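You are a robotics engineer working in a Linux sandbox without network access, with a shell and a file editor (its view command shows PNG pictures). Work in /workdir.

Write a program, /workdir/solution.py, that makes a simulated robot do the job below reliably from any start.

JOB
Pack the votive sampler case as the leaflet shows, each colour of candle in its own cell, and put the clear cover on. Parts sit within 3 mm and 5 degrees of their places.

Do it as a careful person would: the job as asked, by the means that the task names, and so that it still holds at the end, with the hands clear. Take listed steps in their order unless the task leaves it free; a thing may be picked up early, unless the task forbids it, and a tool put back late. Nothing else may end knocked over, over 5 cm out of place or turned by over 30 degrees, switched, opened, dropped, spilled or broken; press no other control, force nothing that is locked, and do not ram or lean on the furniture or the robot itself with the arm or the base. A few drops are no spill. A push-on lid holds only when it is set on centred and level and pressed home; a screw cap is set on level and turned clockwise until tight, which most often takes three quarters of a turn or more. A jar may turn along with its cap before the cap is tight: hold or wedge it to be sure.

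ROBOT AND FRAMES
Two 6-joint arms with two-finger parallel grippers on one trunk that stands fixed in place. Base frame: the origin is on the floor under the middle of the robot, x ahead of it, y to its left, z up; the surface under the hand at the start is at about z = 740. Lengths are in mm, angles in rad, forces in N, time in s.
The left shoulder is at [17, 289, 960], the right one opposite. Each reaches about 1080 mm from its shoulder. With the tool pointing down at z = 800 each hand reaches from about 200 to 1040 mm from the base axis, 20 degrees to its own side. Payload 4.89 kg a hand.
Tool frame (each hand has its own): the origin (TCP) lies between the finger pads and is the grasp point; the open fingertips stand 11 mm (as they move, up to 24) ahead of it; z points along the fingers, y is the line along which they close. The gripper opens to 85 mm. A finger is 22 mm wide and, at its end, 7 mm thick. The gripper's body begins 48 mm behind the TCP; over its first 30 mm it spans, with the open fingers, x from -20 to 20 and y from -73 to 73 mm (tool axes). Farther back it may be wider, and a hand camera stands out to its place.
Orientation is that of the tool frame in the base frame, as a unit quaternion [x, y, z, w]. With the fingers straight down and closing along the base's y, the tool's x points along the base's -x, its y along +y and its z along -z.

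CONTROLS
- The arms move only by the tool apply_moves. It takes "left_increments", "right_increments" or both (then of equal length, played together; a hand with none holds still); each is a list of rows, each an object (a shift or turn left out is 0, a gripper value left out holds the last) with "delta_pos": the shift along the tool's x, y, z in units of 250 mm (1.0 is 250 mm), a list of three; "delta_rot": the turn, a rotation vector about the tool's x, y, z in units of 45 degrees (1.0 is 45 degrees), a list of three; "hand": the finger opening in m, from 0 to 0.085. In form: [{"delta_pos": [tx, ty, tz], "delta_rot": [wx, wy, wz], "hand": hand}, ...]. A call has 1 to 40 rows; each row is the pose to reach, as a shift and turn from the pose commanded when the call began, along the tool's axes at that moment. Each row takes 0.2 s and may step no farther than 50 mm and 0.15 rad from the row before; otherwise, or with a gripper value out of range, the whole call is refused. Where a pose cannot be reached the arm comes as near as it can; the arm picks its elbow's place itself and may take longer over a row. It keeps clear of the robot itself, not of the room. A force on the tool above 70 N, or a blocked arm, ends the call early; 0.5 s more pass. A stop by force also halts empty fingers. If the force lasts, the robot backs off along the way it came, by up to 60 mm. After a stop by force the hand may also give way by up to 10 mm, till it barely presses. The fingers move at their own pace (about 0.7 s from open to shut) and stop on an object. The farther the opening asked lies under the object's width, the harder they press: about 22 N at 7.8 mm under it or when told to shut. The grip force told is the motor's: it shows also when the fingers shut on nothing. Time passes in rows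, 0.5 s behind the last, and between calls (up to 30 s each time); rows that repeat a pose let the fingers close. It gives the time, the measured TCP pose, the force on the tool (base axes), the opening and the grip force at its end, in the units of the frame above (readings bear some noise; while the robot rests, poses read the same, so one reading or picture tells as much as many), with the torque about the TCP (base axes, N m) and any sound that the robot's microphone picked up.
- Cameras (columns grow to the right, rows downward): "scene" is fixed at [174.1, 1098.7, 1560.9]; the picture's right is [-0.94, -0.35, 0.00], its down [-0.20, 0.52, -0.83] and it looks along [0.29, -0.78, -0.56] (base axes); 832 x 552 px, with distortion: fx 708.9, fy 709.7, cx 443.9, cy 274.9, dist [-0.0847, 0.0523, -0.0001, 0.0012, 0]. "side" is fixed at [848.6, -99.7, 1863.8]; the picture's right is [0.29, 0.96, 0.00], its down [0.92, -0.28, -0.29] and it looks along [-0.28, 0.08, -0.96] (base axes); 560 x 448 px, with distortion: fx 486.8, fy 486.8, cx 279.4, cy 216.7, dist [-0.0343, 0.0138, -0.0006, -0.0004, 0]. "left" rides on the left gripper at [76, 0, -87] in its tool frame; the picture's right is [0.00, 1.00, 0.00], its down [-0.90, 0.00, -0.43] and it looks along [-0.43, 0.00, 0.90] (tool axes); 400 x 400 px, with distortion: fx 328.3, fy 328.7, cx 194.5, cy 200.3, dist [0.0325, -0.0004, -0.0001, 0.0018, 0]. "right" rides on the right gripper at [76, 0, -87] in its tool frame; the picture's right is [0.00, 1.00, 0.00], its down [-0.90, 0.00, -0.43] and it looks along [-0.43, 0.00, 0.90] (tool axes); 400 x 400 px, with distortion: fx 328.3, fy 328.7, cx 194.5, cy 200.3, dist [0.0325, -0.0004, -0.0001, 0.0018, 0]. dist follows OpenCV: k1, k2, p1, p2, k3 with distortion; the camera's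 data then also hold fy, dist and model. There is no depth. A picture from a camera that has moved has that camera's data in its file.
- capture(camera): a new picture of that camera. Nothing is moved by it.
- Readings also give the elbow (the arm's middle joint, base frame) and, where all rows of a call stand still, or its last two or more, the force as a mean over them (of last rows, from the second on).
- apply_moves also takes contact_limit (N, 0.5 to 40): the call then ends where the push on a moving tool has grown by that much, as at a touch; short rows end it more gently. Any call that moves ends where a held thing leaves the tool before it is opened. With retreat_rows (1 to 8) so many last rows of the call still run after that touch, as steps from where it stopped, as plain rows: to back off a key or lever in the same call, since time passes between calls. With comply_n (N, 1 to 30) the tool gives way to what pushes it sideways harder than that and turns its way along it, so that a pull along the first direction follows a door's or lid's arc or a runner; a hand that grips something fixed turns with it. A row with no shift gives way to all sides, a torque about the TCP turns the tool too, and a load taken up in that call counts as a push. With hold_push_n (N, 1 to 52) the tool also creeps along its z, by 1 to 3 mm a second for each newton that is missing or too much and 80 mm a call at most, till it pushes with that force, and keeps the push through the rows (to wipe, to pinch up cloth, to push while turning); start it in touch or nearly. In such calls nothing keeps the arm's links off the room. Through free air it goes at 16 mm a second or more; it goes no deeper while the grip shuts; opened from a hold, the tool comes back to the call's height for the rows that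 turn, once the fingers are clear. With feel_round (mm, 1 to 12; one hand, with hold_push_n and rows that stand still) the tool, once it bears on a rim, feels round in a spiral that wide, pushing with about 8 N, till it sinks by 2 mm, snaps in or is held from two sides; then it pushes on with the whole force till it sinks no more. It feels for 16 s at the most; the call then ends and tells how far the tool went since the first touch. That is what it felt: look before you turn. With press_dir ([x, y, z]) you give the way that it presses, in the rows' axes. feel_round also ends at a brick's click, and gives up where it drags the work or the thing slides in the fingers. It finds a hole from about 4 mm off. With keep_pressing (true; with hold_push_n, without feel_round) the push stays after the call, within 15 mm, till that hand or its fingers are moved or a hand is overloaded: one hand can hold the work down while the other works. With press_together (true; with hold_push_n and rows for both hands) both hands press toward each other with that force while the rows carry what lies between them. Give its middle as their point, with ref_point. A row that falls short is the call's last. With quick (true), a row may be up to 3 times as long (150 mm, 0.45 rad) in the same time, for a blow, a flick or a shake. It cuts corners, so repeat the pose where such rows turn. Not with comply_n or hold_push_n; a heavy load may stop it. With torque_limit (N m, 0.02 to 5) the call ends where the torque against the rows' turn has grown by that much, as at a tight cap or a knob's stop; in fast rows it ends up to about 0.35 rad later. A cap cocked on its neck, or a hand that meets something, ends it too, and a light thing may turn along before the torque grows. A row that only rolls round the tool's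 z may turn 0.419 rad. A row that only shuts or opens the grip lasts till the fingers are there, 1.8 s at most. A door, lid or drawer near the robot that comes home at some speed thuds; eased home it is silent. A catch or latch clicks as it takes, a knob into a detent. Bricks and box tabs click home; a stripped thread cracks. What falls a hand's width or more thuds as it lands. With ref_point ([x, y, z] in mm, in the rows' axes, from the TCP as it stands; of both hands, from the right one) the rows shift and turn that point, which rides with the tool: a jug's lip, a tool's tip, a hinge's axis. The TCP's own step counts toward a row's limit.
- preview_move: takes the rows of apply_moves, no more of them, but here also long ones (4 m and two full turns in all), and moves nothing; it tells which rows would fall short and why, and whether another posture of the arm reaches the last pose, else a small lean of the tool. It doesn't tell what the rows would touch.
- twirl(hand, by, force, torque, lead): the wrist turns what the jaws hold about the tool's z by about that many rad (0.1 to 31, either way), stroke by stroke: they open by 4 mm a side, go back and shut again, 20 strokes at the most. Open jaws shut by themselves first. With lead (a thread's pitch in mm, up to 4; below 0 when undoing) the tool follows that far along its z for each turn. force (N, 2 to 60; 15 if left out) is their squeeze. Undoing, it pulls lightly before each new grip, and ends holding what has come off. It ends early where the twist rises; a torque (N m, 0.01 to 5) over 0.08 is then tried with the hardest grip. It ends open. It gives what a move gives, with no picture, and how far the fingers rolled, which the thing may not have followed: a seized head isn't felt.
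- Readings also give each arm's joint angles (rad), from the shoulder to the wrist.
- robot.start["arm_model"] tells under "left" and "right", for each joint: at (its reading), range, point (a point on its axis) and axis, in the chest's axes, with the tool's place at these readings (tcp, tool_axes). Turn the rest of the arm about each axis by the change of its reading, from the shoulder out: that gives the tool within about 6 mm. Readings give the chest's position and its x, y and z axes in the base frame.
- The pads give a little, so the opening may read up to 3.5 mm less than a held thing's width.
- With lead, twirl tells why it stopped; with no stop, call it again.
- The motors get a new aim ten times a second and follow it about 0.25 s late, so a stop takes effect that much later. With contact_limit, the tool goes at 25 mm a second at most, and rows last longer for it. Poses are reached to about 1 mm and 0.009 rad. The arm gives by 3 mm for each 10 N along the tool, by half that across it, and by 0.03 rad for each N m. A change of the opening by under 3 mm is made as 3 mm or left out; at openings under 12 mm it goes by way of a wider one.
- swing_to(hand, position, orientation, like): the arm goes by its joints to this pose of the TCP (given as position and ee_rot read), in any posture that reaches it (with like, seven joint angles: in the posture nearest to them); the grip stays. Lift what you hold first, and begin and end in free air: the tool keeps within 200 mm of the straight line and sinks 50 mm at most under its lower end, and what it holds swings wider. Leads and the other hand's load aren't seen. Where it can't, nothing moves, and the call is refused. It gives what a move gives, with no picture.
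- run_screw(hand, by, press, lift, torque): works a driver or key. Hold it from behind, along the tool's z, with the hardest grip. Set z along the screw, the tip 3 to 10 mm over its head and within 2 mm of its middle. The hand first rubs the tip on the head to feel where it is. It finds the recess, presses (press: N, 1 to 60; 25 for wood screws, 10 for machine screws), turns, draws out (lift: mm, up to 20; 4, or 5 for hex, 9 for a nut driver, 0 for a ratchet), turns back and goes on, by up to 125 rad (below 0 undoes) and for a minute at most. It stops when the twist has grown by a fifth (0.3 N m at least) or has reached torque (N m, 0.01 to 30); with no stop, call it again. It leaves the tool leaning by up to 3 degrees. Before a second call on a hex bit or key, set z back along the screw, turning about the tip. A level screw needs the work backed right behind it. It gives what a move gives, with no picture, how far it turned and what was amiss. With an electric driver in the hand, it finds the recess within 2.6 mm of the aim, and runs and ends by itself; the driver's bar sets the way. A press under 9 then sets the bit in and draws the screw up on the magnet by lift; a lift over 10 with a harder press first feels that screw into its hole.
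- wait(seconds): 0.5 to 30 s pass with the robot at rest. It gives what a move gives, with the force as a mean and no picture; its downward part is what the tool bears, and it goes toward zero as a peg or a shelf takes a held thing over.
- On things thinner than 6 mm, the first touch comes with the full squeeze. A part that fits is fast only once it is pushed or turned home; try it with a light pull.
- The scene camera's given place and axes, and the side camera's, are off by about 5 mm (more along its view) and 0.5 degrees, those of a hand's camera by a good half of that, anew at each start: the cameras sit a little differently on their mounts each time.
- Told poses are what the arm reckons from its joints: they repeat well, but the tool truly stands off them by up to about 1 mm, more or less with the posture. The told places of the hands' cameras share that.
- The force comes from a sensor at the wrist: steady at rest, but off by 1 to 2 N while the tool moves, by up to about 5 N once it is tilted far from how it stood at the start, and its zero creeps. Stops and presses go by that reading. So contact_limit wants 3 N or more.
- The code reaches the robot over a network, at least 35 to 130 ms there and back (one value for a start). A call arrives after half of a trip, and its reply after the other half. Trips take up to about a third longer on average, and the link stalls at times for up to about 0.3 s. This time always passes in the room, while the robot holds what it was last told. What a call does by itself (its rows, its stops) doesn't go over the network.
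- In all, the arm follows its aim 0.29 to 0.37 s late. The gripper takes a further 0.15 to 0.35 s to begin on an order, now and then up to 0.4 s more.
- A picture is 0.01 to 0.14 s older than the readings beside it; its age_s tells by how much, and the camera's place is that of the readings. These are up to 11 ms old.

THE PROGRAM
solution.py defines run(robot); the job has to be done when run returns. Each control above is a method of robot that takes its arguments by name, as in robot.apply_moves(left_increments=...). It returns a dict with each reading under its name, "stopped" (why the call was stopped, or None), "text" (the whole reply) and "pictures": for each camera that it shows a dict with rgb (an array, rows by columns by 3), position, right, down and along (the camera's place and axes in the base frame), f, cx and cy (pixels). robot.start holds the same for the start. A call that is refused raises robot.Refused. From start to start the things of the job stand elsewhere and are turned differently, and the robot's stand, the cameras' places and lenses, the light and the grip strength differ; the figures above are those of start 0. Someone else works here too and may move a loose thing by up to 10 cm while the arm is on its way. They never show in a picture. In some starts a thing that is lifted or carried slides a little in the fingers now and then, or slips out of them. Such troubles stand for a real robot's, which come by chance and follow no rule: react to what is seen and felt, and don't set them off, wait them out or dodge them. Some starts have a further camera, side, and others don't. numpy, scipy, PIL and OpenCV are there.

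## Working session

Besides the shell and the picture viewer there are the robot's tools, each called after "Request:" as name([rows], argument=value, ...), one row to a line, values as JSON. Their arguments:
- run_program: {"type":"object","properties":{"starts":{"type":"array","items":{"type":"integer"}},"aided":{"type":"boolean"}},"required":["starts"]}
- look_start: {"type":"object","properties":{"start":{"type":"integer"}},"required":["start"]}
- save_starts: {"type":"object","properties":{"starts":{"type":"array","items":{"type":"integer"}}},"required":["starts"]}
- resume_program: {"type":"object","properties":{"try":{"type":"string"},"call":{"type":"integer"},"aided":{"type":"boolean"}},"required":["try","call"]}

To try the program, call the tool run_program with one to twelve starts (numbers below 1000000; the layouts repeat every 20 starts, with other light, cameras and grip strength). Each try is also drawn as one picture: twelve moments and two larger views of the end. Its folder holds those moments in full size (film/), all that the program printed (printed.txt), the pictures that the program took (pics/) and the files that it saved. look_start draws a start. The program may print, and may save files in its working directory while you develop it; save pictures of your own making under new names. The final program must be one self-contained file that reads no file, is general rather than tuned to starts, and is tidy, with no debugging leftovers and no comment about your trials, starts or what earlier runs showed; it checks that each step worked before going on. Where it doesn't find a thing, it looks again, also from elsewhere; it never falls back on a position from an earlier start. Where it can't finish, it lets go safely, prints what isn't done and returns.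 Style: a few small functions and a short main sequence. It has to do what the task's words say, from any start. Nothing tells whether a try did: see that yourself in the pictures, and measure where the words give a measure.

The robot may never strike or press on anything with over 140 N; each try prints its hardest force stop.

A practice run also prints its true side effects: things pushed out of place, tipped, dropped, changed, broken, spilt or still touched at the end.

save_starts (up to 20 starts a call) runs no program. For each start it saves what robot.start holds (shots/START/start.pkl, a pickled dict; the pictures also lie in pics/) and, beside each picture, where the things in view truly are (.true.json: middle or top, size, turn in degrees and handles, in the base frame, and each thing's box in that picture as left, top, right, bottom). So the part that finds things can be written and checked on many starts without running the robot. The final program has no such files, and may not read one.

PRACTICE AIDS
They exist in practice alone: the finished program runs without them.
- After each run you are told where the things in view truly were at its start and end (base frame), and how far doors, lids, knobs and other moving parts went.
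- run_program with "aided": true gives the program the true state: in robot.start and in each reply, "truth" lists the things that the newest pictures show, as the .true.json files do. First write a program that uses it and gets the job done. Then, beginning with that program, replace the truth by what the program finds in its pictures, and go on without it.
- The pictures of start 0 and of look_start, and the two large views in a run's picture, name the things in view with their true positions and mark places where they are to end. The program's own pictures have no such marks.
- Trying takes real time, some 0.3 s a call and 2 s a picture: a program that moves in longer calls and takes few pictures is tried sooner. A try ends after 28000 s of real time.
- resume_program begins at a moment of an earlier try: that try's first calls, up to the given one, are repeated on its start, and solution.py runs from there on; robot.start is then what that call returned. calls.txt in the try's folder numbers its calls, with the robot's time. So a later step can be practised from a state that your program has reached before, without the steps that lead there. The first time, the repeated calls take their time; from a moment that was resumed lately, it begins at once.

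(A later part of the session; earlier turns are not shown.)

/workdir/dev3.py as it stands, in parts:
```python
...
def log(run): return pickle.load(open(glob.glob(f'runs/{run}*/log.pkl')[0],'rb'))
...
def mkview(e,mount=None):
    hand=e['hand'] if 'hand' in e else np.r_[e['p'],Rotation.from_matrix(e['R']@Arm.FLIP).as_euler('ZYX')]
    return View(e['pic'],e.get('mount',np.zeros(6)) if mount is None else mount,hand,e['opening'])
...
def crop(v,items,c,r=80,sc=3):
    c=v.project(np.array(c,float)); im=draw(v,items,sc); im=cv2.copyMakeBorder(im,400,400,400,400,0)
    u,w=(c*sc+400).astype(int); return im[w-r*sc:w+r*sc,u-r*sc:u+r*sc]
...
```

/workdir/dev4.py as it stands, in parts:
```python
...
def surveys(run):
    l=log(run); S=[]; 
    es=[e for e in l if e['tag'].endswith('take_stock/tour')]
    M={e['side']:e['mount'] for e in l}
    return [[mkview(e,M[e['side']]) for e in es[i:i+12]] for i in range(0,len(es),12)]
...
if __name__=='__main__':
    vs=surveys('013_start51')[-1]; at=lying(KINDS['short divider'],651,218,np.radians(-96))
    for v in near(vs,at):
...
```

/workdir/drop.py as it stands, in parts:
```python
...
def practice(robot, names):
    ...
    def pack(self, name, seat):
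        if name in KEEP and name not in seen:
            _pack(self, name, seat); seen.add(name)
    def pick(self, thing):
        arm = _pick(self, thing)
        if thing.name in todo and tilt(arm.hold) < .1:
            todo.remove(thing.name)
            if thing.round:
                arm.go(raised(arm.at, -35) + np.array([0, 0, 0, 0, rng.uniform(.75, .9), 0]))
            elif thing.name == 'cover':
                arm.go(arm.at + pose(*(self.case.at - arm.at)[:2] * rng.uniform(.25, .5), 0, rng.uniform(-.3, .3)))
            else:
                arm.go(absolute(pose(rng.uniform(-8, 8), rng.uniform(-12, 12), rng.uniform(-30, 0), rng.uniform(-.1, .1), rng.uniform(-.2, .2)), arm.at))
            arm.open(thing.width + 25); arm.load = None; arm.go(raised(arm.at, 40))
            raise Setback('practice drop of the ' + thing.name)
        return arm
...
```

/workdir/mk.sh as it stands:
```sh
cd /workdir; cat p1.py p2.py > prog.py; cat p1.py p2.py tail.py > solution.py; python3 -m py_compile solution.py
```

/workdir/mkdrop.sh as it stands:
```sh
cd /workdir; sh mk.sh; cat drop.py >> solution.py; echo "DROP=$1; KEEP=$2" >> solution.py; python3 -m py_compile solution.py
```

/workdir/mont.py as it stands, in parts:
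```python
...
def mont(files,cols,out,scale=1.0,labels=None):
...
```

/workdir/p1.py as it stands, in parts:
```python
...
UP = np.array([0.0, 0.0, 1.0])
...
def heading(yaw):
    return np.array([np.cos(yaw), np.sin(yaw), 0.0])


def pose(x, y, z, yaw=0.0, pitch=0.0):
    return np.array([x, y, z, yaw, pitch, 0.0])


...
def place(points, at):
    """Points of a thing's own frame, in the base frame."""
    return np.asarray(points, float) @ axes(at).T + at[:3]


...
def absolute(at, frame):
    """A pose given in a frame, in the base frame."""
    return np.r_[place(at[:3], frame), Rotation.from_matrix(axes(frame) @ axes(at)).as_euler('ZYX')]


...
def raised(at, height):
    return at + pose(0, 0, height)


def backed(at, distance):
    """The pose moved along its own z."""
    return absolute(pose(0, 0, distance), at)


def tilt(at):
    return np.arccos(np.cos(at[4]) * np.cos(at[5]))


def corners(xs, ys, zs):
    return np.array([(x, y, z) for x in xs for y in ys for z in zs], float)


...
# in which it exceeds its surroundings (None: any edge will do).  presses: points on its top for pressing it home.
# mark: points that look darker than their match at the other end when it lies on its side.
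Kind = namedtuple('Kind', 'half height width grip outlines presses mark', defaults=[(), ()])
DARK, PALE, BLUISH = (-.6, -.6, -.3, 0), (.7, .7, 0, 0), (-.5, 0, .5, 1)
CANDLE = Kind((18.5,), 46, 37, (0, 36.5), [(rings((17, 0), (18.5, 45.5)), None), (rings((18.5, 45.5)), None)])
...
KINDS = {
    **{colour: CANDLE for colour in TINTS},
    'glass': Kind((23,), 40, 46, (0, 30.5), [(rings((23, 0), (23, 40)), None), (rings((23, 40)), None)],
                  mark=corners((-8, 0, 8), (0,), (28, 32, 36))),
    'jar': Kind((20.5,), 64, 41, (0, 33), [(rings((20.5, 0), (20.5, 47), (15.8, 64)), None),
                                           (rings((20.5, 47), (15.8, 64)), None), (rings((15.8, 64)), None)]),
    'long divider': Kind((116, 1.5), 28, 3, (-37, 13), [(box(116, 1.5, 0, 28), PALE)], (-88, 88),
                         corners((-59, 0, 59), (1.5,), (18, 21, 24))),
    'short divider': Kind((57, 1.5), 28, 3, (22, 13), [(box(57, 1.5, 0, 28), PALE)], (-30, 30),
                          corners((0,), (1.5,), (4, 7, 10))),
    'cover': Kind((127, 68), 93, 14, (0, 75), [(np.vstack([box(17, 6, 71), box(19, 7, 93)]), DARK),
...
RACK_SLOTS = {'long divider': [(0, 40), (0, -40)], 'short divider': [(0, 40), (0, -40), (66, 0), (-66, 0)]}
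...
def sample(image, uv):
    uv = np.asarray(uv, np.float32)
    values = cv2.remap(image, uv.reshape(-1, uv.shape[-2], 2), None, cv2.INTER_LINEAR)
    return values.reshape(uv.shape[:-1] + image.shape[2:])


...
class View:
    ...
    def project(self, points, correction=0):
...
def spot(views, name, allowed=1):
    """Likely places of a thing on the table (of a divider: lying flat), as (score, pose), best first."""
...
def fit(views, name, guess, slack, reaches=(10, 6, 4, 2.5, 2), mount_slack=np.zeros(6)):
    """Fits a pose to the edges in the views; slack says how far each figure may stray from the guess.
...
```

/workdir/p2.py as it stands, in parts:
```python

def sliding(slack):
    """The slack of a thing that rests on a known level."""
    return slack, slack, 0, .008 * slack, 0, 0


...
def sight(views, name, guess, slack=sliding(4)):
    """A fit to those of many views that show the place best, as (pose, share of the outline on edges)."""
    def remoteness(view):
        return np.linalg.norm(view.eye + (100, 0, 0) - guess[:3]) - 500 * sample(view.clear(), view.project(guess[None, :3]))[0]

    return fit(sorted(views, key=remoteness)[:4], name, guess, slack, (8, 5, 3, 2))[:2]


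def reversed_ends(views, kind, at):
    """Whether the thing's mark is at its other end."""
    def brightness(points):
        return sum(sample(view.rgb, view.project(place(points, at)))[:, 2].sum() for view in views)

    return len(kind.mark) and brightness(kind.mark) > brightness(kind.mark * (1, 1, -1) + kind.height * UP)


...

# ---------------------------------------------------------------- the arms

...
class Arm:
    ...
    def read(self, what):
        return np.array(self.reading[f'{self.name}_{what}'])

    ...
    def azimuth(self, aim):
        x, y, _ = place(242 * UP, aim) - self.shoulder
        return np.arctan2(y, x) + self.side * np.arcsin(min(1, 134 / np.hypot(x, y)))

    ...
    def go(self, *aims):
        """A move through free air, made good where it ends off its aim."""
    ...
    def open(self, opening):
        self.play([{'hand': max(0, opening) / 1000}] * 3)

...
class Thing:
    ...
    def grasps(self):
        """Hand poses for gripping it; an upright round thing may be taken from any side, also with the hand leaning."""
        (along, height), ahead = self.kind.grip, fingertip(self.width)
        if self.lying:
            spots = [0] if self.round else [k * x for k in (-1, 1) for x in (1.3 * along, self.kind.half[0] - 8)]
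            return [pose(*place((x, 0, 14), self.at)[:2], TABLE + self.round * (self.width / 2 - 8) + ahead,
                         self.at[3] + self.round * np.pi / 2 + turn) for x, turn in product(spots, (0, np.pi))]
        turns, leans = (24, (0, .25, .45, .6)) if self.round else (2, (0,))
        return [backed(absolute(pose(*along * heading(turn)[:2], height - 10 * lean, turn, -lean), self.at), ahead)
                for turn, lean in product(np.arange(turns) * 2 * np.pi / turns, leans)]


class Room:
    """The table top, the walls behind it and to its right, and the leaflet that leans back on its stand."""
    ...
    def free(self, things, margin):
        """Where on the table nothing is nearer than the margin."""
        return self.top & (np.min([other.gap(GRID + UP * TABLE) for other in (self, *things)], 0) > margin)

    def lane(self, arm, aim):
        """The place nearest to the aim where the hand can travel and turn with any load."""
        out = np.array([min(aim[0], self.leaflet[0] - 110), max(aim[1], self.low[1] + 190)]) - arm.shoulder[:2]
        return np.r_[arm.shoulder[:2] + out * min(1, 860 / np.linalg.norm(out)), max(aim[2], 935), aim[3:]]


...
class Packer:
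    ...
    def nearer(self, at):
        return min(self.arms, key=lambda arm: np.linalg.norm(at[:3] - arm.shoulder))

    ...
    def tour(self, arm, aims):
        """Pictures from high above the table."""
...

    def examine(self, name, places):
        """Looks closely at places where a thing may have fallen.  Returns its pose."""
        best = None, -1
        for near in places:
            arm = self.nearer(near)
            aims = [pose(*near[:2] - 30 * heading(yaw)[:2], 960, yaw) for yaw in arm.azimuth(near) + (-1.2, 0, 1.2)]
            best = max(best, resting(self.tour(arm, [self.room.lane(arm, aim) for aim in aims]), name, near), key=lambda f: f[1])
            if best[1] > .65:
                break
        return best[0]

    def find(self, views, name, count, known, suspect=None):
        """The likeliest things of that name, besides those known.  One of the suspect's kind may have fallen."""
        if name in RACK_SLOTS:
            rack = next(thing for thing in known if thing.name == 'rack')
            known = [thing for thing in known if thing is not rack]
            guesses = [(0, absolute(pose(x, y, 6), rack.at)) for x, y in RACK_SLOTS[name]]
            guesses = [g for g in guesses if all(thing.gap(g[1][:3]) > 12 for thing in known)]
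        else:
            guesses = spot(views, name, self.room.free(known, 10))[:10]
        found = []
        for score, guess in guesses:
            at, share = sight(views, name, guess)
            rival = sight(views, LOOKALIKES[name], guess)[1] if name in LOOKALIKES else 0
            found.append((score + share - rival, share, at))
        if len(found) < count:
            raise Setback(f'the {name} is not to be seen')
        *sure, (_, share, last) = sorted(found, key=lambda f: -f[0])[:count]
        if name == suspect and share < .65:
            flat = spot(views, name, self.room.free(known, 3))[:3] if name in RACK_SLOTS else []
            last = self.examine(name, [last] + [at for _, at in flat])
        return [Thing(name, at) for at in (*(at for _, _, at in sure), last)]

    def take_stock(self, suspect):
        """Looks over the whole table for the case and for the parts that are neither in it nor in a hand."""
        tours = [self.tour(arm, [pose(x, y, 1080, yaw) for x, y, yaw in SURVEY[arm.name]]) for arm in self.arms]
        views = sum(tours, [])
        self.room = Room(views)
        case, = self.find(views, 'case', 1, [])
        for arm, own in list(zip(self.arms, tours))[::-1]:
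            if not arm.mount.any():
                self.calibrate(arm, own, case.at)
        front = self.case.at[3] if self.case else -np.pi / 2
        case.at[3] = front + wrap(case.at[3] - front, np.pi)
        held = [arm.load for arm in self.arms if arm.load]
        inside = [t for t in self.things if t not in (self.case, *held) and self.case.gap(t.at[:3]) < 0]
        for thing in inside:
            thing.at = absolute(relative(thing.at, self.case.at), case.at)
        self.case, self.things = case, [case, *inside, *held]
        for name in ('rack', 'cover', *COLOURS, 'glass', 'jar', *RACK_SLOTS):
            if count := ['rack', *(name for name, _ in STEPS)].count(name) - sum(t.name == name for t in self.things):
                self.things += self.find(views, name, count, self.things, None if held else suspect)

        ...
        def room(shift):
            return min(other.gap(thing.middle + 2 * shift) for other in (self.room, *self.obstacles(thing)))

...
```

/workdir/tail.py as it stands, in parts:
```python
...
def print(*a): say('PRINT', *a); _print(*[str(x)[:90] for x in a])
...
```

Request:
run_program(starts=[40,41], aided=true)

```text
start 40: the program ran to its end; ended at 1306 s after 745 calls; force stops 0; side effects: none; picture: runs/020_start40/film.png
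truly, at the start (base frame, mm): sampler case middle [609.0, -27.0, 757.0], turned -90.0 degrees; long divider middle [828.0, 263.0, 760.0], turned -89.0 degrees; short divider middle [787.0, 329.0, 760.0], turned -89.0 degrees; short divider middle [789.0, 197.0, 760.0], turned -89.0 degrees; short divider middle [748.0, 262.0, 760.0], turned -89.0 degrees; votive glass middle [400.0, -43.0, 760.0], turned 168.0 degrees; votive candle middle [617.0, -440.0, 767.0], turned 19.0 degrees; votive glass middle [592.0, 465.0, 760.0], turned 132.0 degrees; votive candle middle [562.0, -333.0, 767.0], turned 179.0 degrees; votive glass middle [481.0, 119.0, 760.0], turned 47.0 degrees; votive candle middle [503.0, -258.0, 767.0], turned -66.0 degrees; votive glass middle [645.0, 296.0, 760.0], turned -180.0 degrees; votive candle middle [465.0, 3.0, 767.0], turned 169.0 degrees; votive glass middle [492.0, 345.0, 760.0], turned 78.0 degrees; votive candle middle [790.0, -323.0, 767.0], turned -145.0 degrees; votive glass middle [967.0, 237.0, 760.0], turned 30.0 degrees
truly, at the end (base frame, mm): sampler case middle [609.0, -26.0, 757.0], turned -90.0 degrees; long divider middle [609.0, -26.0, 759.0], turned 90.0 degrees; short divider middle [786.0, 329.0, 760.0], turned -89.0 degrees; short divider middle [773.0, 148.0, 754.0], turned -90.0 degrees; short divider middle [609.0, 32.0, 759.0], turned 0.0 degrees; votive glass middle [638.0, 61.0, 765.0], turned -175.0 degrees; votive candle middle [586.0, -432.0, 767.0], turned 19.0 degrees; votive glass middle [592.0, 465.0, 760.0], turned 132.0 degrees; votive candle middle [562.0, -333.0, 767.0], turned 179.0 degrees; votive glass middle [389.0, 129.0, 763.0], turned 85.0 degrees; votive candle middle [503.0,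 -258.0, 767.0], turned -66.0 degrees; votive glass middle [645.0, 296.0, 760.0], turned -180.0 degrees; votive candle middle [465.0, 3.0, 767.0], turned 169.0 degrees; votive glass middle [492.0, 345.0, 760.0], turned 78.0 degrees; votive candle middle [790.0, -323.0, 767.0], turned -145.0 degrees; votive glass middle [967.0, 237.0, 760.0], turned 30.0 degrees
Setback: practice drop of the long divider
Setback: practice drop of the short divider
Setback: there is no way to grip the short divider
Setback: the fingers missed the short divider
Setback: there is no way to grip the short divider
Setback: the short divider is not where it was
Setback: practice drop of the glass
Setback: practice drop of the red
Setback: the right arm stopped in row 3 (right hand): the arm was blocked; the commanded pose is no
Setback: the right arm stopped in row 3 (right hand): the arm was blocked; the commanded pose is no
Setback: the right arm stopped in row 2 (right hand): the arm was blocked; the commanded pose is no
Setback: the right arm stopped in row 2 (right hand): the arm was blocked (forearm on something out
Setback: the right arm stopped in row 4 (right hand): the arm was blocked; the commanded pose is no
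Setback: the right arm stopped in row 2 (right hand): the arm was blocked; the commanded pose is no
Setback: the right arm stopped in row 4 (right hand): the arm was blocked; the commanded pose is no
Setback: the right arm stopped in row 3 (right hand): the arm was blocked; the commanded pose is no
Not packed: red, orange, yellow, green, blue, purple, white, jar, cover

start 41: the program ran to its end; ended at 1359 s after 831 calls; force stops 0; side effects: none; picture: runs/020_start41/film.png
truly, at the start (base frame, mm): sampler case middle [468.0, 1.0, 757.0], turned -8.0 degrees; long divider middle [809.0, 320.0, 760.0], turned -90.0 degrees; short divider middle [769.0, 386.0, 760.0], turned -90.0 degrees; short divider middle [769.0, 254.0, 760.0], turned -90.0 degrees; short divider middle [729.0, 320.0, 760.0], turned -90.0 degrees; votive glass middle [639.0, 423.0, 760.0], turned -155.0 degrees; votive candle middle [643.0, -228.0, 767.0], turned -120.0 degrees; votive glass middle [655.0, 160.0, 760.0], turned 61.0 degrees; votive candle middle [509.0, -142.0, 767.0], turned -143.0 degrees; votive glass middle [628.0, 253.0, 760.0], turned 180.0 degrees; votive candle middle [572.0, -190.0, 767.0], turned 86.0 degrees; votive glass middle [395.0, 350.0, 760.0], turned 149.0 degrees; votive candle middle [692.0, -373.0, 767.0], turned 164.0 degrees; votive glass middle [881.0, 226.0, 760.0], turned 45.0 degrees; votive candle middle [355.0, -163.0, 767.0], turned 161.0 degrees; votive glass middle [550.0, 258.0, 760.0], turned 130.0 degrees
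truly, at the end (base frame, mm): sampler case middle [468.0, 1.0, 757.0], turned -8.0 degrees; long divider middle [468.0, 1.0, 759.0], turned 172.0 degrees; short divider middle [768.0, 386.0, 760.0], turned -90.0 degrees; short divider middle [410.0, 9.0, 759.0], turned -98.0 degrees; short divider middle [729.0, 320.0, 760.0], turned -90.0 degrees; votive glass middle [639.0, 423.0, 760.0], turned -155.0 degrees; votive candle middle [385.0, 43.0, 777.0], turned -71.0 degrees; votive glass middle [386.0, 41.0, 765.0], turned 22.0 degrees; votive candle middle [509.0, -142.0, 767.0], turned -143.0 degrees; votive glass middle [628.0, 253.0, 760.0], turned 180.0 degrees; votive candle middle [572.0, -190.0, 767.0], turned 86.0 degrees; votive glass middle [395.0, 350.0, 760.0], turned 149.0 degrees; votive candle middle [692.0, -373.0, 767.0], turned 164.0 degrees; votive glass middle [885.0, 226.0, 760.0], turned 44.0 degrees; votive candle middle [355.0, -163.0, 767.0], turned 161.0 degrees; votive glass middle [550.0, 258.0, 760.0], turned 130.0 degrees
Setback: practice drop of the long divider
Setback: there is no way to grip the long divider
Setback: practice drop of the short divider
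Setback: there is no way to grip the short divider
Setback: there is no way to grip the short divider
Setback: practice drop of the glass
Setback: practice drop of the red
Setback: practice drop of the jar
solution.py:909: UserWarning: Gimbal lock detected. Setting third angle to zero since it is not possible to uniquely determine all angles.
  try: r = f(self, *a, **k)
The case is packed and covered.
```

```bash
cd /workdir && for r in 020_start40 020_start41; do echo == $r; grep -E "PRINT|resting|handed|picked|seated|dragged|STOP|set down" runs/$r/trace.txt | sed 's/the commanded pose is now the measured one//' | cut -c1-200 | head -48; done
```

```text
== 020_start40
 129 c74  picked long divider left (826.7 301.2 857.9 | -88.9 -0.2 0.1) 2.9
 133 c77  PRINT Setback: practice drop of the long divider
 219 c129    resting? #36 long divider (827.0 257.8 746.0 | 89.6 0.0 0.0) -> (824.5 261.7 754.9 | -96.6 -16.6 101.6) 0.21 
 234 c137    resting? #39 long divider (865.0 260.0 740.0 | 92.8 0.0 0.0) -> (853.6 260.2 741.5 | 94.5 0.0 90.0) 0.94  err [ 0.9 -1.3  0.5] tilt 90
 253 c147 picked long divider left (875.7 153.2 838.7 | -85.4 0.0 0.0) 28.1
 281 c156 handed over right (515.4 -42.7 945.9 | 145.9 -0.0 -45.0) 2.9
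 371 c203 seated long divider True [ 0.6 -0.4]
 394 c215 picked short divider left (788.0 175.9 857.9 | -88.7 -0.1 -0.4) 2.9
 399 c218 PRINT Setback: practice drop of the short divider
 481 c267    resting? #60 short divider (781.8 194.7 746.0 | 89.6 0.0 0.0) -> (757.4 194.6 750.4 | 90.7 -0.1 75.7) 0.73  err [-0.2 -0.1  1.8] tilt 70
 499 c274 dragged short divider
 499 c274 PRINT Setback: there is no way to grip the short divider
 586 c327    resting? #75 short divider (826.1 263.5 746.0 | 90.9 0.0 0.0) -> (829.4 279.0 737.7 | 93.3 -6.4 -25.3) 0.53 
 603 c337    resting? #78 short divider (775.0 164.0 740.0 | 89.4 0.0 0.0) -> (757.3 165.4 749.8 | 90.7 -0.2 75.7) 0.77  err [-0.4 -0.1  1.3] tilt 70
 620 c345 !! STOP ['pack', 'pick'] stopped in row 3 (left hand): the held thing left the tool;  [] (772.4 116.4 764.4 | -89.7 0.0 0.0) 18.5
 620 c345 PRINT Setback: the fingers missed the short divider
 702 c395    resting? #95 short divider (826.0 262.3 746.0 | 91.2 0.0 0.0) -> (828.4 275.8 740.2 | -90.2 -3.1 25.0) 0.55 
 720 c405    resting? #98 short divider (778.0 170.0 740.0 | 89.4 0.0 0.0) -> (758.8 172.2 749.8 | 91.0 -0.2 74.7) 0.76  err [ 0.5 -0.1  1.5] tilt 69
 738 c412 dragged short divider
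 738 c412 PRINT Setback: there is no way to grip the short divider
 825 c465    resting? #113 short divider (826.2 261.1 746.0 | 90.8 0.0 0.0) -> (828.5 249.0 740.8 | -90.4 -3.9 25.0) 0.56 
 842 c475    resting? #116 short divider (577.0 -247.0 740.0 | 89.4 0.0 0.0) -> (564.1 -246.6 741.5 | 90.8 0.0 90.0) 0.32 
 859 c485    resting? #119 short divider (484.0 500.0 740.0 | 89.4 0.0 0.0) -> (500.9 503.5 741.5 | -89.1 0.0 90.0) 0.46 
 872 c492    resting? #122 short divider (337.0 500.0 740.0 | 89.4 0.0 0.0) -> (351.0 500.4 741.5 | -91.7 0.0 90.0) 0.35 
 880 c496 PRINT Setback: the short divider is not where it was
 959 c543    resting? #138 short divider (826.7 262.7 746.0 | 90.1 0.0 0.0) -> (829.5 279.0 737.7 | -86.5 6.7 25.5) 0.53 
 974 c552    resting? #141 short divider (484.0 500.0 740.0 | 89.4 0.0 0.0) -> (501.9 501.9 741.5 | -90.2 0.0 90.0) 0.48 
 991 c561    resting? #144 short divider (580.0 -250.0 740.0 | 89.4 0.0 0.0) -> (565.1 -248.8 741.5 | 91.9 0.0 90.0) 0.33 
1007 c571    resting? #147 short divider (337.0 500.0 740.0 | 89.4 0.0 0.0) -> (352.4 500.8 741.5 | -92.0 0.0 90.0) 0.39 
1026 c580 picked short divider left (747.8 240.4 857.8 | -88.5 -0.3 0.2) 2.9
1106 c624 seated short divider True [0.2 0.3]
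1121 c633 picked glass left (481.1 119.2 866.8 | -16.8 0.0 0.1) 45.1
1128 c637 PRINT Setback: practice drop of the glass
1213 c689    resting? #168 glass (387.6 128.9 740.0 | 0.1 0.0 0.0) -> (368.0 130.9 763.0 | 83.5 0.0 90.0) 0.69  err [-1.   0.6  0. ] tilt 90
1238 c702 picked glass right (400.4 -43.4 866.6 | 29.5 -0.2 0.3) 46.1
1254 c713 seated glass True [ 0.8 -0. ]
1273 c724 picked red right (616.8 -439.5 873.9 | -15.1 -0.0 -0.1) 36.0
1279 c727 PRINT Setback: practice drop of the red
1282 c729 !! STOP ['back_off'] stopped in row 3 (right hand): the arm was blocked;  [] (630.3 -442.7 892.1 | -14.8 44.8 -0.0) 73.9
1282 c729 PRINT Setback: the right arm stopped in row 3 (right hand): the arm was blocked; 
1285 c731 !! STOP ['back_off'] stopped in row 3 (right hand): the arm was blocked;  [] (638.6 -442.8 900.2 | -14.9 44.7 -0.0) 84.7
1285 c731 PRINT Setback: the right arm stopped in row 3 (right hand): the arm was blocked; 
1287 c733 !! STOP ['back_off'] stopped in row 2 (right hand): the arm was blocked;  [] (642.8 -442.6 905.3 | -14.9 44.8 -0.2) 84.7
1287 c733 PRINT Setback: the right arm stopped in row 2 (right hand): the arm was blocked; 
1290 c735 !! STOP ['back_off'] stopped in row 2 (right hand): the arm was blocked (forearm on something outside);  [] (649.7 -431.3 912.2 | -14.8 44.9 -0.0) 84.7
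1290 c735 PRINT Setback: the right arm stopped in row 2 (right hand): the arm was blocked (forearm on something outside); 
1293 c737 !! STOP ['back_off'] stopped in row 4 (right hand): the arm was blocked;  [] (690.2 -441.0 953.5 | -15.0 44.5 -0.2) 84.7
1293 c737 PRINT Setback: the right arm stopped in row 4 (right hand): the arm was blocked; 
== 020_start41
 119 c74  picked long divider left (808.1 357.7 857.6 | -90.0 0.1 -0.1) 2.9
 123 c77  PRINT Setback: practice drop of the long divider
 201 c128    resting? #36 long divider (809.6 316.7 746.0 | 90.8 0.0 0.0) -> (829.3 316.5 746.0 | 88.2 0.0 0.0) 0.58  err [ 2.1 14.1 19. ] tilt 90
 215 c136    resting? #39 long divider (844.0 311.0 740.0 | 89.4 0.0 0.0) -> (829.9 309.9 741.5 | 88.2 0.0 90.0) 0.94  err [ 0.1 -1.9  0.5] tilt 90
 232 c143 dragged long divider
 232 c143 PRINT Setback: there is no way to grip the long divider
 309 c193    resting? #54 long divider (808.4 319.5 746.0 | 89.5 0.0 0.0) -> (824.0 319.8 746.0 | 90.0 0.0 0.0) 0.53 
 324 c202    resting? #57 long divider (862.0 311.0 740.0 | 82.5 0.0 0.0) -> (847.9 312.2 741.5 | 81.6 0.0 90.0) 0.93  err [ 0.7 -1.6  0.5] tilt 90
 342 c215 picked long divider left (877.0 416.7 839.2 | 81.9 -0.2 -0.3) 28.1
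 360 c223 handed over right (463.8 -26.4 946.7 | 0.0 -0.3 44.7) 2.9
 438 c269 seated long divider True [-0.6  0.8]
 457 c280 picked short divider left (769.1 277.7 858.2 | 90.2 -0.1 -0.1) 2.9
 461 c283 PRINT Setback: practice drop of the short divider
 538 c333    resting? #78 short divider (808.9 315.9 746.0 | 90.3 0.0 0.0) -> (809.1 306.2 742.7 | -90.1 -1.3 21.7) 0.51 
 550 c340    resting? #81 short divider (580.0 551.0 740.0 | 89.4 0.0 0.0) -> (565.0 552.9 741.5 | 89.7 0.0 90.0) 0.58 
 564 c348    resting? #84 short divider (748.0 254.0 740.0 | 79.1 0.0 0.0) -> (757.2 250.3 754.4 | -97.8 4.8 90.0) 0.71  err [ 0.3 -0.3  1.4] tilt 87
 580 c354 dragged short divider
 580 c354 PRINT Setback: there is no way to grip the short divider
 660 c408    resting? #99 short divider (809.2 316.5 746.0 | 90.4 0.0 0.0) -> (809.6 306.0 740.7 | -89.7 0.1 21.8) 0.55 
 673 c415    resting? #102 short divider (745.0 239.0 740.0 | 79.1 0.0 0.0) -> (755.3 235.5 753.6 | -98.1 5.4 90.9) 0.72  err [-0.3 -0.6  1.4] tilt 89
 689 c421 dragged short divider
 689 c421 PRINT Setback: there is no way to grip the short divider
 768 c474    resting? #117 short divider (809.2 317.2 746.0 | 90.5 0.0 0.0) -> (809.2 306.4 742.6 | -90.4 -2.4 22.0) 0.53 
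 782 c482    resting? #120 short divider (739.0 218.0 740.0 | 82.5 0.0 0.0) -> (751.9 214.4 749.2 | -98.2 0.4 90.3) 0.72  err [-0.5 -0.3  2.1] tilt 90
 803 c494 picked short divider left (731.1 169.3 840.0 | -98.2 -0.2 0.1) 28.1
 825 c502 handed over right (466.7 -8.8 946.6 | 145.6 -0.5 -44.9) 3.1
 904 c548 seated short divider True [0.6 0.6]
 927 c562 picked glass left (555.0 168.7 867.2 | -17.8 -0.1 0.4) 46.0
 935 c567 PRINT Setback: practice drop of the glass
1011 c618    resting? #141 glass (467.0 202.3 740.0 | 0.9 0.0 0.0) -> (446.6 212.6 763.0 | 67.7 0.0 90.0) 0.67 
1030 c629 picked glass left (654.6 159.0 867.3 | -15.1 0.1 0.6) 46.0
1045 c640 seated glass True [ 1.7 -1.1]
1066 c653 picked red right (643.1 -228.4 873.6 | 0.1 -0.5 0.2) 36.4
1073 c657 PRINT Setback: practice drop of the red
1150 c707 picked red right (611.5 -227.3 874.2 | -15.5 0.0 0.1) 36.8
1167 c719 seated red True [-0.5 -0.1]
1186 c730 picked jar right (834.4 -450.9 868.0 | -44.7 -14.3 0.3) 41.5
1198 c735 set down (622.1 -316.2 867.1 | 0.3 -14.6 0.1)
1210 c744 picked jar right (627.7 -316.5 869.7 | -1.8 0.0 0.0) 41.5
1216 c747 PRINT Setback: practice drop of the jar
1287 c794    resting? #184 jar (620.6 -319.5 740.0 | 3.8 0.0 0.0) -> (592.4 -317.0 760.5 | 84.0 0.0 90.0) 0.60 
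1305 c804 picked jar right (616.4 -318.9 847.0 | -10.8 -0.3 0.3) 41.5
1327 c813 handed over left (500.7 39.0 957.9 | -89.5 -45.0 -1.2) 41.5
1351 c827 seated jar True [ 0.6 -0. ]
1359 c831 PRINT The case is packed and covered.
```

```bash
cd /workdir && rm -f v/a.png; cat > t_x.py <<'EOF'
from dev4 import *
ims=[]
for run,ns in (('020_start40',(166,167,168)),('020_start41',(139,140,141,182,183,184))):
    l=log(run); vs=[mkview(l[n]) for n in ns]
    for n,v in zip(ns,vs):
        f=l[n]['fits'][0]; k=KINDS[f['name']]; mid=place(k.height/2*UP,f['at'])
        ims.append(crop(v,[(f['name'],f['at'])],mid,65,2))
        if len(k.mark): print(n,[sample(v.rgb,v.project(place(p,f['at'])))[:,2].mean().round() for p in (k.mark,k.mark*(1,1,-1)+k.height*UP)])
l=log('020_start40'); ims+=[crop(mkview(l[n]),[],(773,148,754),130,1) for n in (100,101,102)]
mont(ims,6,'v/a.png')
for run,ns in (('020_start40',(166,167,168)),('020_start41',(139,140,141)),('020_start41',(182,183,184))):
    l=log(run); vs=[mkview(l[n]) for n in ns]; f=l[ns[0]]['fits'][0]; k=KINDS[f['name']]
    fl=absolute(pose(0,0,k.height,0,np.pi),f['at'])
    print(f['name'],[round(fit(vs,f['name'],a,(8,8,0,.2,0,0),(20,14,8,5,3,2))[1],2) for a in (f['at'],fl,f['guess'])])
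EOF
python3 t_x.py
```

```text
166 [np.float32(111.0), np.float32(112.0)]
167 [np.float32(120.0), np.float32(120.0)]
168 [np.float32(123.0), np.float32(127.0)]
139 [np.float32(138.0), np.float32(141.0)]
140 [np.float32(144.0), np.float32(150.0)]
141 [np.float32(172.0), np.float32(179.0)]
glass [np.float64(0.69), np.float64(0.73), np.float64(0.44)]
glass [np.float64(0.67), np.float64(0.76), np.float64(0.35)]
jar [np.float64(0.64), np.float64(0.44), np.float64(0.43)]
```

View /workdir/v/a.png

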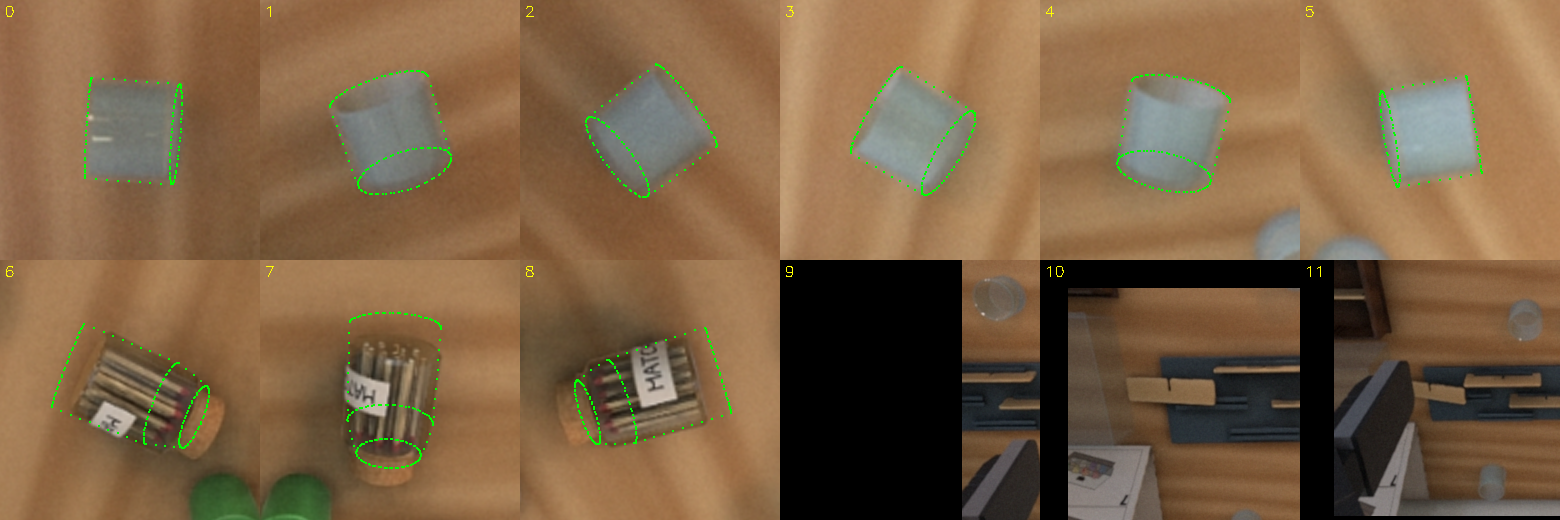

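```bash
cd /workdir && cat > t_x.py <<'EOF'
from dev4 import *
k=KINDS['glass']; mark=corners((-10,0,10),(-8,0,8),(39,))
for run,ns in (('020_start40',(166,167,168)),('020_start41',(139,140,141))):
    l=log(run); vs=[mkview(l[n]) for n in ns]; f=l[ns[0]]['fits'][0]
    at=fit(vs,'glass',absolute(pose(0,0,k.height,0,np.pi),f['at']),(8,8,0,.2,0,0),(20,14,8,5,3,2))[0]
    print([[sample(v.channels,v.project(place(p,at)))[:,2:].mean(0).round() for p in (mark,mark*(1,1,-1)+k.height*UP)] for v in vs])
def allsurveys(run):
    l=log(run); es=[e for e in l if e['tag']=='take_stock/tour']; M={e['side']:e['mount'] for e in l}
    return [[mkview(e,M[e['side']]) for e in es[i:i+12]] for i in range(0,len(es),12)]
for run,name,ids in (('020_start40','short divider',(2,3,4,5,6)),('020_start41','short divider',(3,4,5)),('020_start41','long divider',(1,2)),('013_start51','short divider',(-1,))):
    S=allsurveys(run)
    for i in ids:
        vs=S[i]; P=Packer(Fake); P.room=Room(vs)
        for nm in ('case','cover'): P.things+=P.find(vs,nm,1,P.things)
        out=[]
        for sc,g in spot(vs,name,P.room.free(P.things,3))[:7]:
            gg=backed(g+(0,0,5,0,0,np.pi/2),-14); at,q=sight(vs,name,gg,(12,12,10,.1,.2,.2))
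            out.append('%.2f+%.2f(%d %d)'%(sc,q,*g[:2]))
        print(run,i,' '.join(out).replace('0.','.'))
EOF
python3 t_x.py
```

```text
[[array([113.,  25.], dtype=float32), array([103.,  26.], dtype=float32)], [array([109.,  28.], dtype=float32), array([115.,  33.], dtype=float32)], [array([113.,  32.], dtype=float32), array([112.,  34.], dtype=float32)]]
[[array([129.,  25.], dtype=float32), array([130.,  27.], dtype=float32)], [array([132.,  29.], dtype=float32), array([137.,  33.], dtype=float32)], [array([158.,  31.], dtype=float32), array([140.,  31.], dtype=float32)]]
020_start40 2 .46+.92(775 194) .37+.61(484 500) .36+.55(580 -250) .34+.64(337 500) .33+.48(433 -241) .31+.49(523 -415) .31+.62(733 -235)
020_start40 3 .59+.94(775 164) .37+.54(577 -247) .37+.61(484 500) .36+.45(337 500) .32+.49(433 -244) .32+.43(523 -412) .31+.57(733 -232)
020_start40 4 .55+.93(778 170) .37+.55(577 -247) .37+.58(484 500) .34+.48(337 500) .33+.50(433 -229) .32+.50(523 -412) .31+.57(733 -232)
020_start40 5 .36+.58(577 -247) .36+.54(484 500) .35+.57(337 500) .33+.45(433 -226) .31+.50(523 -412) .31+.65(733 -232) .31+.94(778 149)
020_start40 6 .37+.58(484 500) .36+.53(580 -250) .35+.43(337 500) .33+.50(433 -223) .31+.46(523 -412) .31+.98(778 149) .31+.54(373 383)
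020_start41 3 .35+.64(580 551) .34+.87(748 254) .33+.55(487 551) .33+.60(481 -214) .32+.59(337 554) .31+.57(523 -364) .31+.57(691 551)
020_start41 4 .39+.88(745 239) .34+.67(580 551) .33+.62(487 551) .33+.60(481 -211) .31+.48(337 572) .31+.56(523 -364) .31+.61(691 551)
020_start41 5 .45+.91(739 218) .35+.59(580 551) .33+.62(481 -214) .33+.76(487 548) .32+.63(523 -364) .31+.48(340 572) .31+.66(691 551)
020_start41 1 .49+.93(844 311) .34+.50(529 491) .31+.48(430 -241) .30+.60(361 272) .23+.59(778 -331)
020_start41 2 .56+.95(862 311) .34+.53(529 491) .31+.43(430 -244) .30+.56(361 272) .23+.53(778 -328)
013_start51 -1 .43+.92(652 218) .38+.40(436 449) .36+.65(475 -424) .35+.64(574 -364) .34+.48(289 452) .33+.66(481 -256) .32+.61(322 326)
```

```bash
cd /workdir && python3 - <<'EOF'
s=open('p2.py').read()
a=s.index('def reversed_ends('); b=s.index('# ---------------------------------------------------------------- the arms')
s=s[:a]+'''def on_side(name, at):
    """The pose of a thing that lies on its side with its middle over that place."""
    return backed(at + (0, 0, KINDS[name].half[-1], 0, 0, np.pi / 2), -KINDS[name].height / 2)


def wrong_end(views, kind, at):
    """How strongly the thing's mark shows at its other end instead."""
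    def strength(points):
        return np.mean([sample(view.channels, view.project(place(points, at))) @ kind.mark[1] for view in views])

    return max(0, strength(kind.mark[0] * (1, 1, -1) + kind.height * UP) - strength(kind.mark[0])) if kind.mark else 0


def resting(views, name, near):
    """How a thing rests there, upright or on its side and level or propped on something, as (pose, certainty)."""
    kind = KINDS[name]
    turns = np.arange(12) * np.pi / 6 if len(kind.half) == 1 else (0, np.pi) if name in RACK_SLOTS else ()
    guesses, found = [near] + [on_side(name, near + pose(0, 0, 0, turn)) for turn in turns], []
    for guess, (slack, doubt) in product(guesses, (((8, 8, 0, .2, 0, 0), 0), (PROPPED, .15))):
        at, share, _ = fit(views, name, guess, slack, (20, 14, 8, 5, 3, 2))
        found.append((at, share - doubt - (tilt(at) > 1) * wrong_end(views, kind, at) / 15))
    return max(found, key=lambda f: f[1])


'''+s[b:]
s=s.replace('''def sliding(slack):''','''PROPPED = (12, 12, 10, .1, .2, .2)


def sliding(slack):''')
s=s.replace('''            spots = [0] if self.round else [k * x for k in (-1, 1) for x in (1.3 * along, self.kind.half[0] - 8)]
''','''            ends = [k * x for k in (-1, 1) for x in (1.3 * along, self.kind.half[0] - 8)]
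            spots = [0] if self.round else ends if abs(tilt(self.at) - np.pi / 2) < .17 else []
''')
a=s.index('        *sure, (_, share, last)'); b=s.index('    def take_stock')
s=s[:a]+'''        return [Thing(name, self.examine(views, name, at, known) if name == suspect and share < .7 else at)
                for _, share, at in sorted(found, key=lambda f: -f[0])[:count]]

'''+s[b:]
a=s.index('    def examine('); b=s.index('    def find(')
s=s[:a]+'''    def examine(self, views, name, guess, known):
        """Looks closely at a thing that may have fallen; for a divider, also where one seems to lie flat."""
        flat = [at for _, at in spot(views, name, self.room.free(known, 3))[:12]] if name in RACK_SLOTS else []
        flat.sort(key=lambda at: -sight(views, name, on_side(name, at), PROPPED)[1])
        best = guess, 0
        for near in (guess, *flat[:2]):
            arm = self.nearer(near)
            aims = [pose(*near[:2] - 30 * heading(yaw)[:2], 960, yaw) for yaw in arm.azimuth(near) + (-1.2, 0, 1.2)]
            close = self.tour(arm, [self.room.lane(arm, aim) for aim in aims])
            best = max(best, resting(close, name, near), key=lambda found: found[1])
            if best[1] > .65:
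                break
        return best[0]

'''+s[b:]
open('p2.py','w').write(s)

s=open('p1.py').read()
s=s.replace('''# mark: points that look darker than their match at the other end when it lies on its side.''','''# mark: points that tell its top from its bottom, with the mix in which they exceed their match at the other end.''')
s=s.replace("mark=corners((-8, 0, 8), (0,), (28, 32, 36))),","mark=(corners((-10, 0, 10), (-8, 0, 8), (39,)), BROWN)),")
s=s.replace("corners((-59, 0, 59), (1.5,), (18, 21, 24))),","(corners((-59, 0, 59), (1.5,), (18, 21, 24)), DARK)),")
s=s.replace("corners((0,), (1.5,), (4, 7, 10))),","(corners((0,), (1.5,), (4, 7, 10)), DARK)),")
s=s.replace("DARK, PALE, BLUISH = (-.6, -.6, -.3, 0), (.7, .7, 0, 0), (-.5, 0, .5, 1)","DARK, PALE, BLUISH, BROWN = (-.6, -.6, -.3, 0), (.7, .7, 0, 0), (-.5, 0, .5, 1), (0, 0, 0, -1)")
open('p1.py','w').write(s)

s=open('drop.py').read()
s=s.replace("arm.go(raised(arm.at, -35) + np.array([0, 0, 0, 0, rng.uniform(.75, .9), 0]))","arm.go(pose(*(arm.at[:2] + 40 * heading(arm.azimuth(arm.at))[:2]), 825, arm.azimuth(arm.at), rng.uniform(-1.15, -1.0)))")
s=s.replace("""            _pack(self, name, seat); seen.add(name)""","""            down = [t for t in self.things if t.name == name and t.lying]
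            if down: self.things = [t for t in self.things if t.name != name or t.lying or t.packed]
            _pack(self, name, seat); seen.add(name)""")
s=s.replace("arm.go(raised(arm.at, 40))","arm.go(raised(arm.at, 60), pose(*arm.at[:2], 950, arm.at[3]))")
open('drop.py','w').write(s)
EOF
sed -n '/def find/,/def take_stock/p' p2.py; sh mkdrop.sh "['glass','red','cover']" "['glass','red','cover']"; cat > t_x.py <<'EOF'
from dev4 import *
for run,ns in (('020_start40',(166,167,168)),('020_start41',(139,140,141)),('020_start41',(182,183,184)),('020_start41',(82,83,84)),('020_start41',(37,38,39)),('020_start40',(58,59,60))):
    l=log(run); vs=[mkview(l[n]) for n in ns]; f=l[ns[0]]['fits'][0]; t=time.time()
    print(f['name'],f['at'],resting(vs,f['name'],f['guess']),round(time.time()-t,1))
EOF
python3 t_x.py
```

```text
    def find(self, views, name, count, known, suspect=None):
        """The likeliest things of that name, besides those known.  One of the suspect's kind may have fallen."""
        if name in RACK_SLOTS:
            rack = next(thing for thing in known if thing.name == 'rack')
            known = [thing for thing in known if thing is not rack]
            guesses = [(0, absolute(pose(x, y, 6), rack.at)) for x, y in RACK_SLOTS[name]]
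            guesses = [g for g in guesses if all(thing.gap(g[1][:3]) > 12 for thing in known)]
        else:
            guesses = spot(views, name, self.room.free(known, 10))[:10]
        found = []
        for score, guess in guesses:
            at, share = sight(views, name, guess)
            rival = sight(views, LOOKALIKES[name], guess)[1] if name in LOOKALIKES else 0
            found.append((score + share - rival, share, at))
        if len(found) < count:
            raise Setback(f'the {name} is not to be seen')
        return [Thing(name, self.examine(views, name, at, known) if name == suspect and share < .7 else at)
                for _, share, at in sorted(found, key=lambda f: -f[0])[:count]]

    def take_stock(self, suspect):
glass [368.   130.93 763.     1.46   0.     1.57] (array([408.27, 126.52, 763.  ,  -1.67,   0.  ,   1.57]), np.float64(0.7320675105485233)) 1.5
glass [446.58 212.59 763.     1.18   0.     1.57] (array([483.79, 197.12, 763.  ,  -1.96,   0.  ,   1.57]), np.float64(0.7679324894514767)) 1.5
jar [ 592.42 -317.    760.5     1.47    0.      1.57] (array([ 592.42, -317.  ,  760.5 ,    1.47,    0.  ,    1.57]), np.float64(0.6029810298102981)) 1.9
short divider [757.23 250.27 754.37  -1.71   0.08   1.57] (array([757.23, 250.27, 754.37,  -1.71,   0.08,   1.57]), np.float64(0.7147058823529412)) 0.3
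long divider [829.86 309.91 741.5    1.54   0.     1.57] (array([829.86, 309.91, 741.5 ,   1.54,   0.  ,   1.57]), np.float64(0.9420289855072463)) 0.3
short divider [757.42 194.59 750.37   1.58  -0.     1.32] (array([757.42, 194.59, 750.37,   1.58,  -0.  ,   1.32]), np.float64(0.7323529411764705)) 0.3
```

```bash
cd /workdir && sed -i 's/if best\[1\] > .65:/if best[1] > .75:/' p2.py && sh mkdrop.sh "['glass','red','cover']" "['glass','red','cover']"
```

```text
(no output)
```

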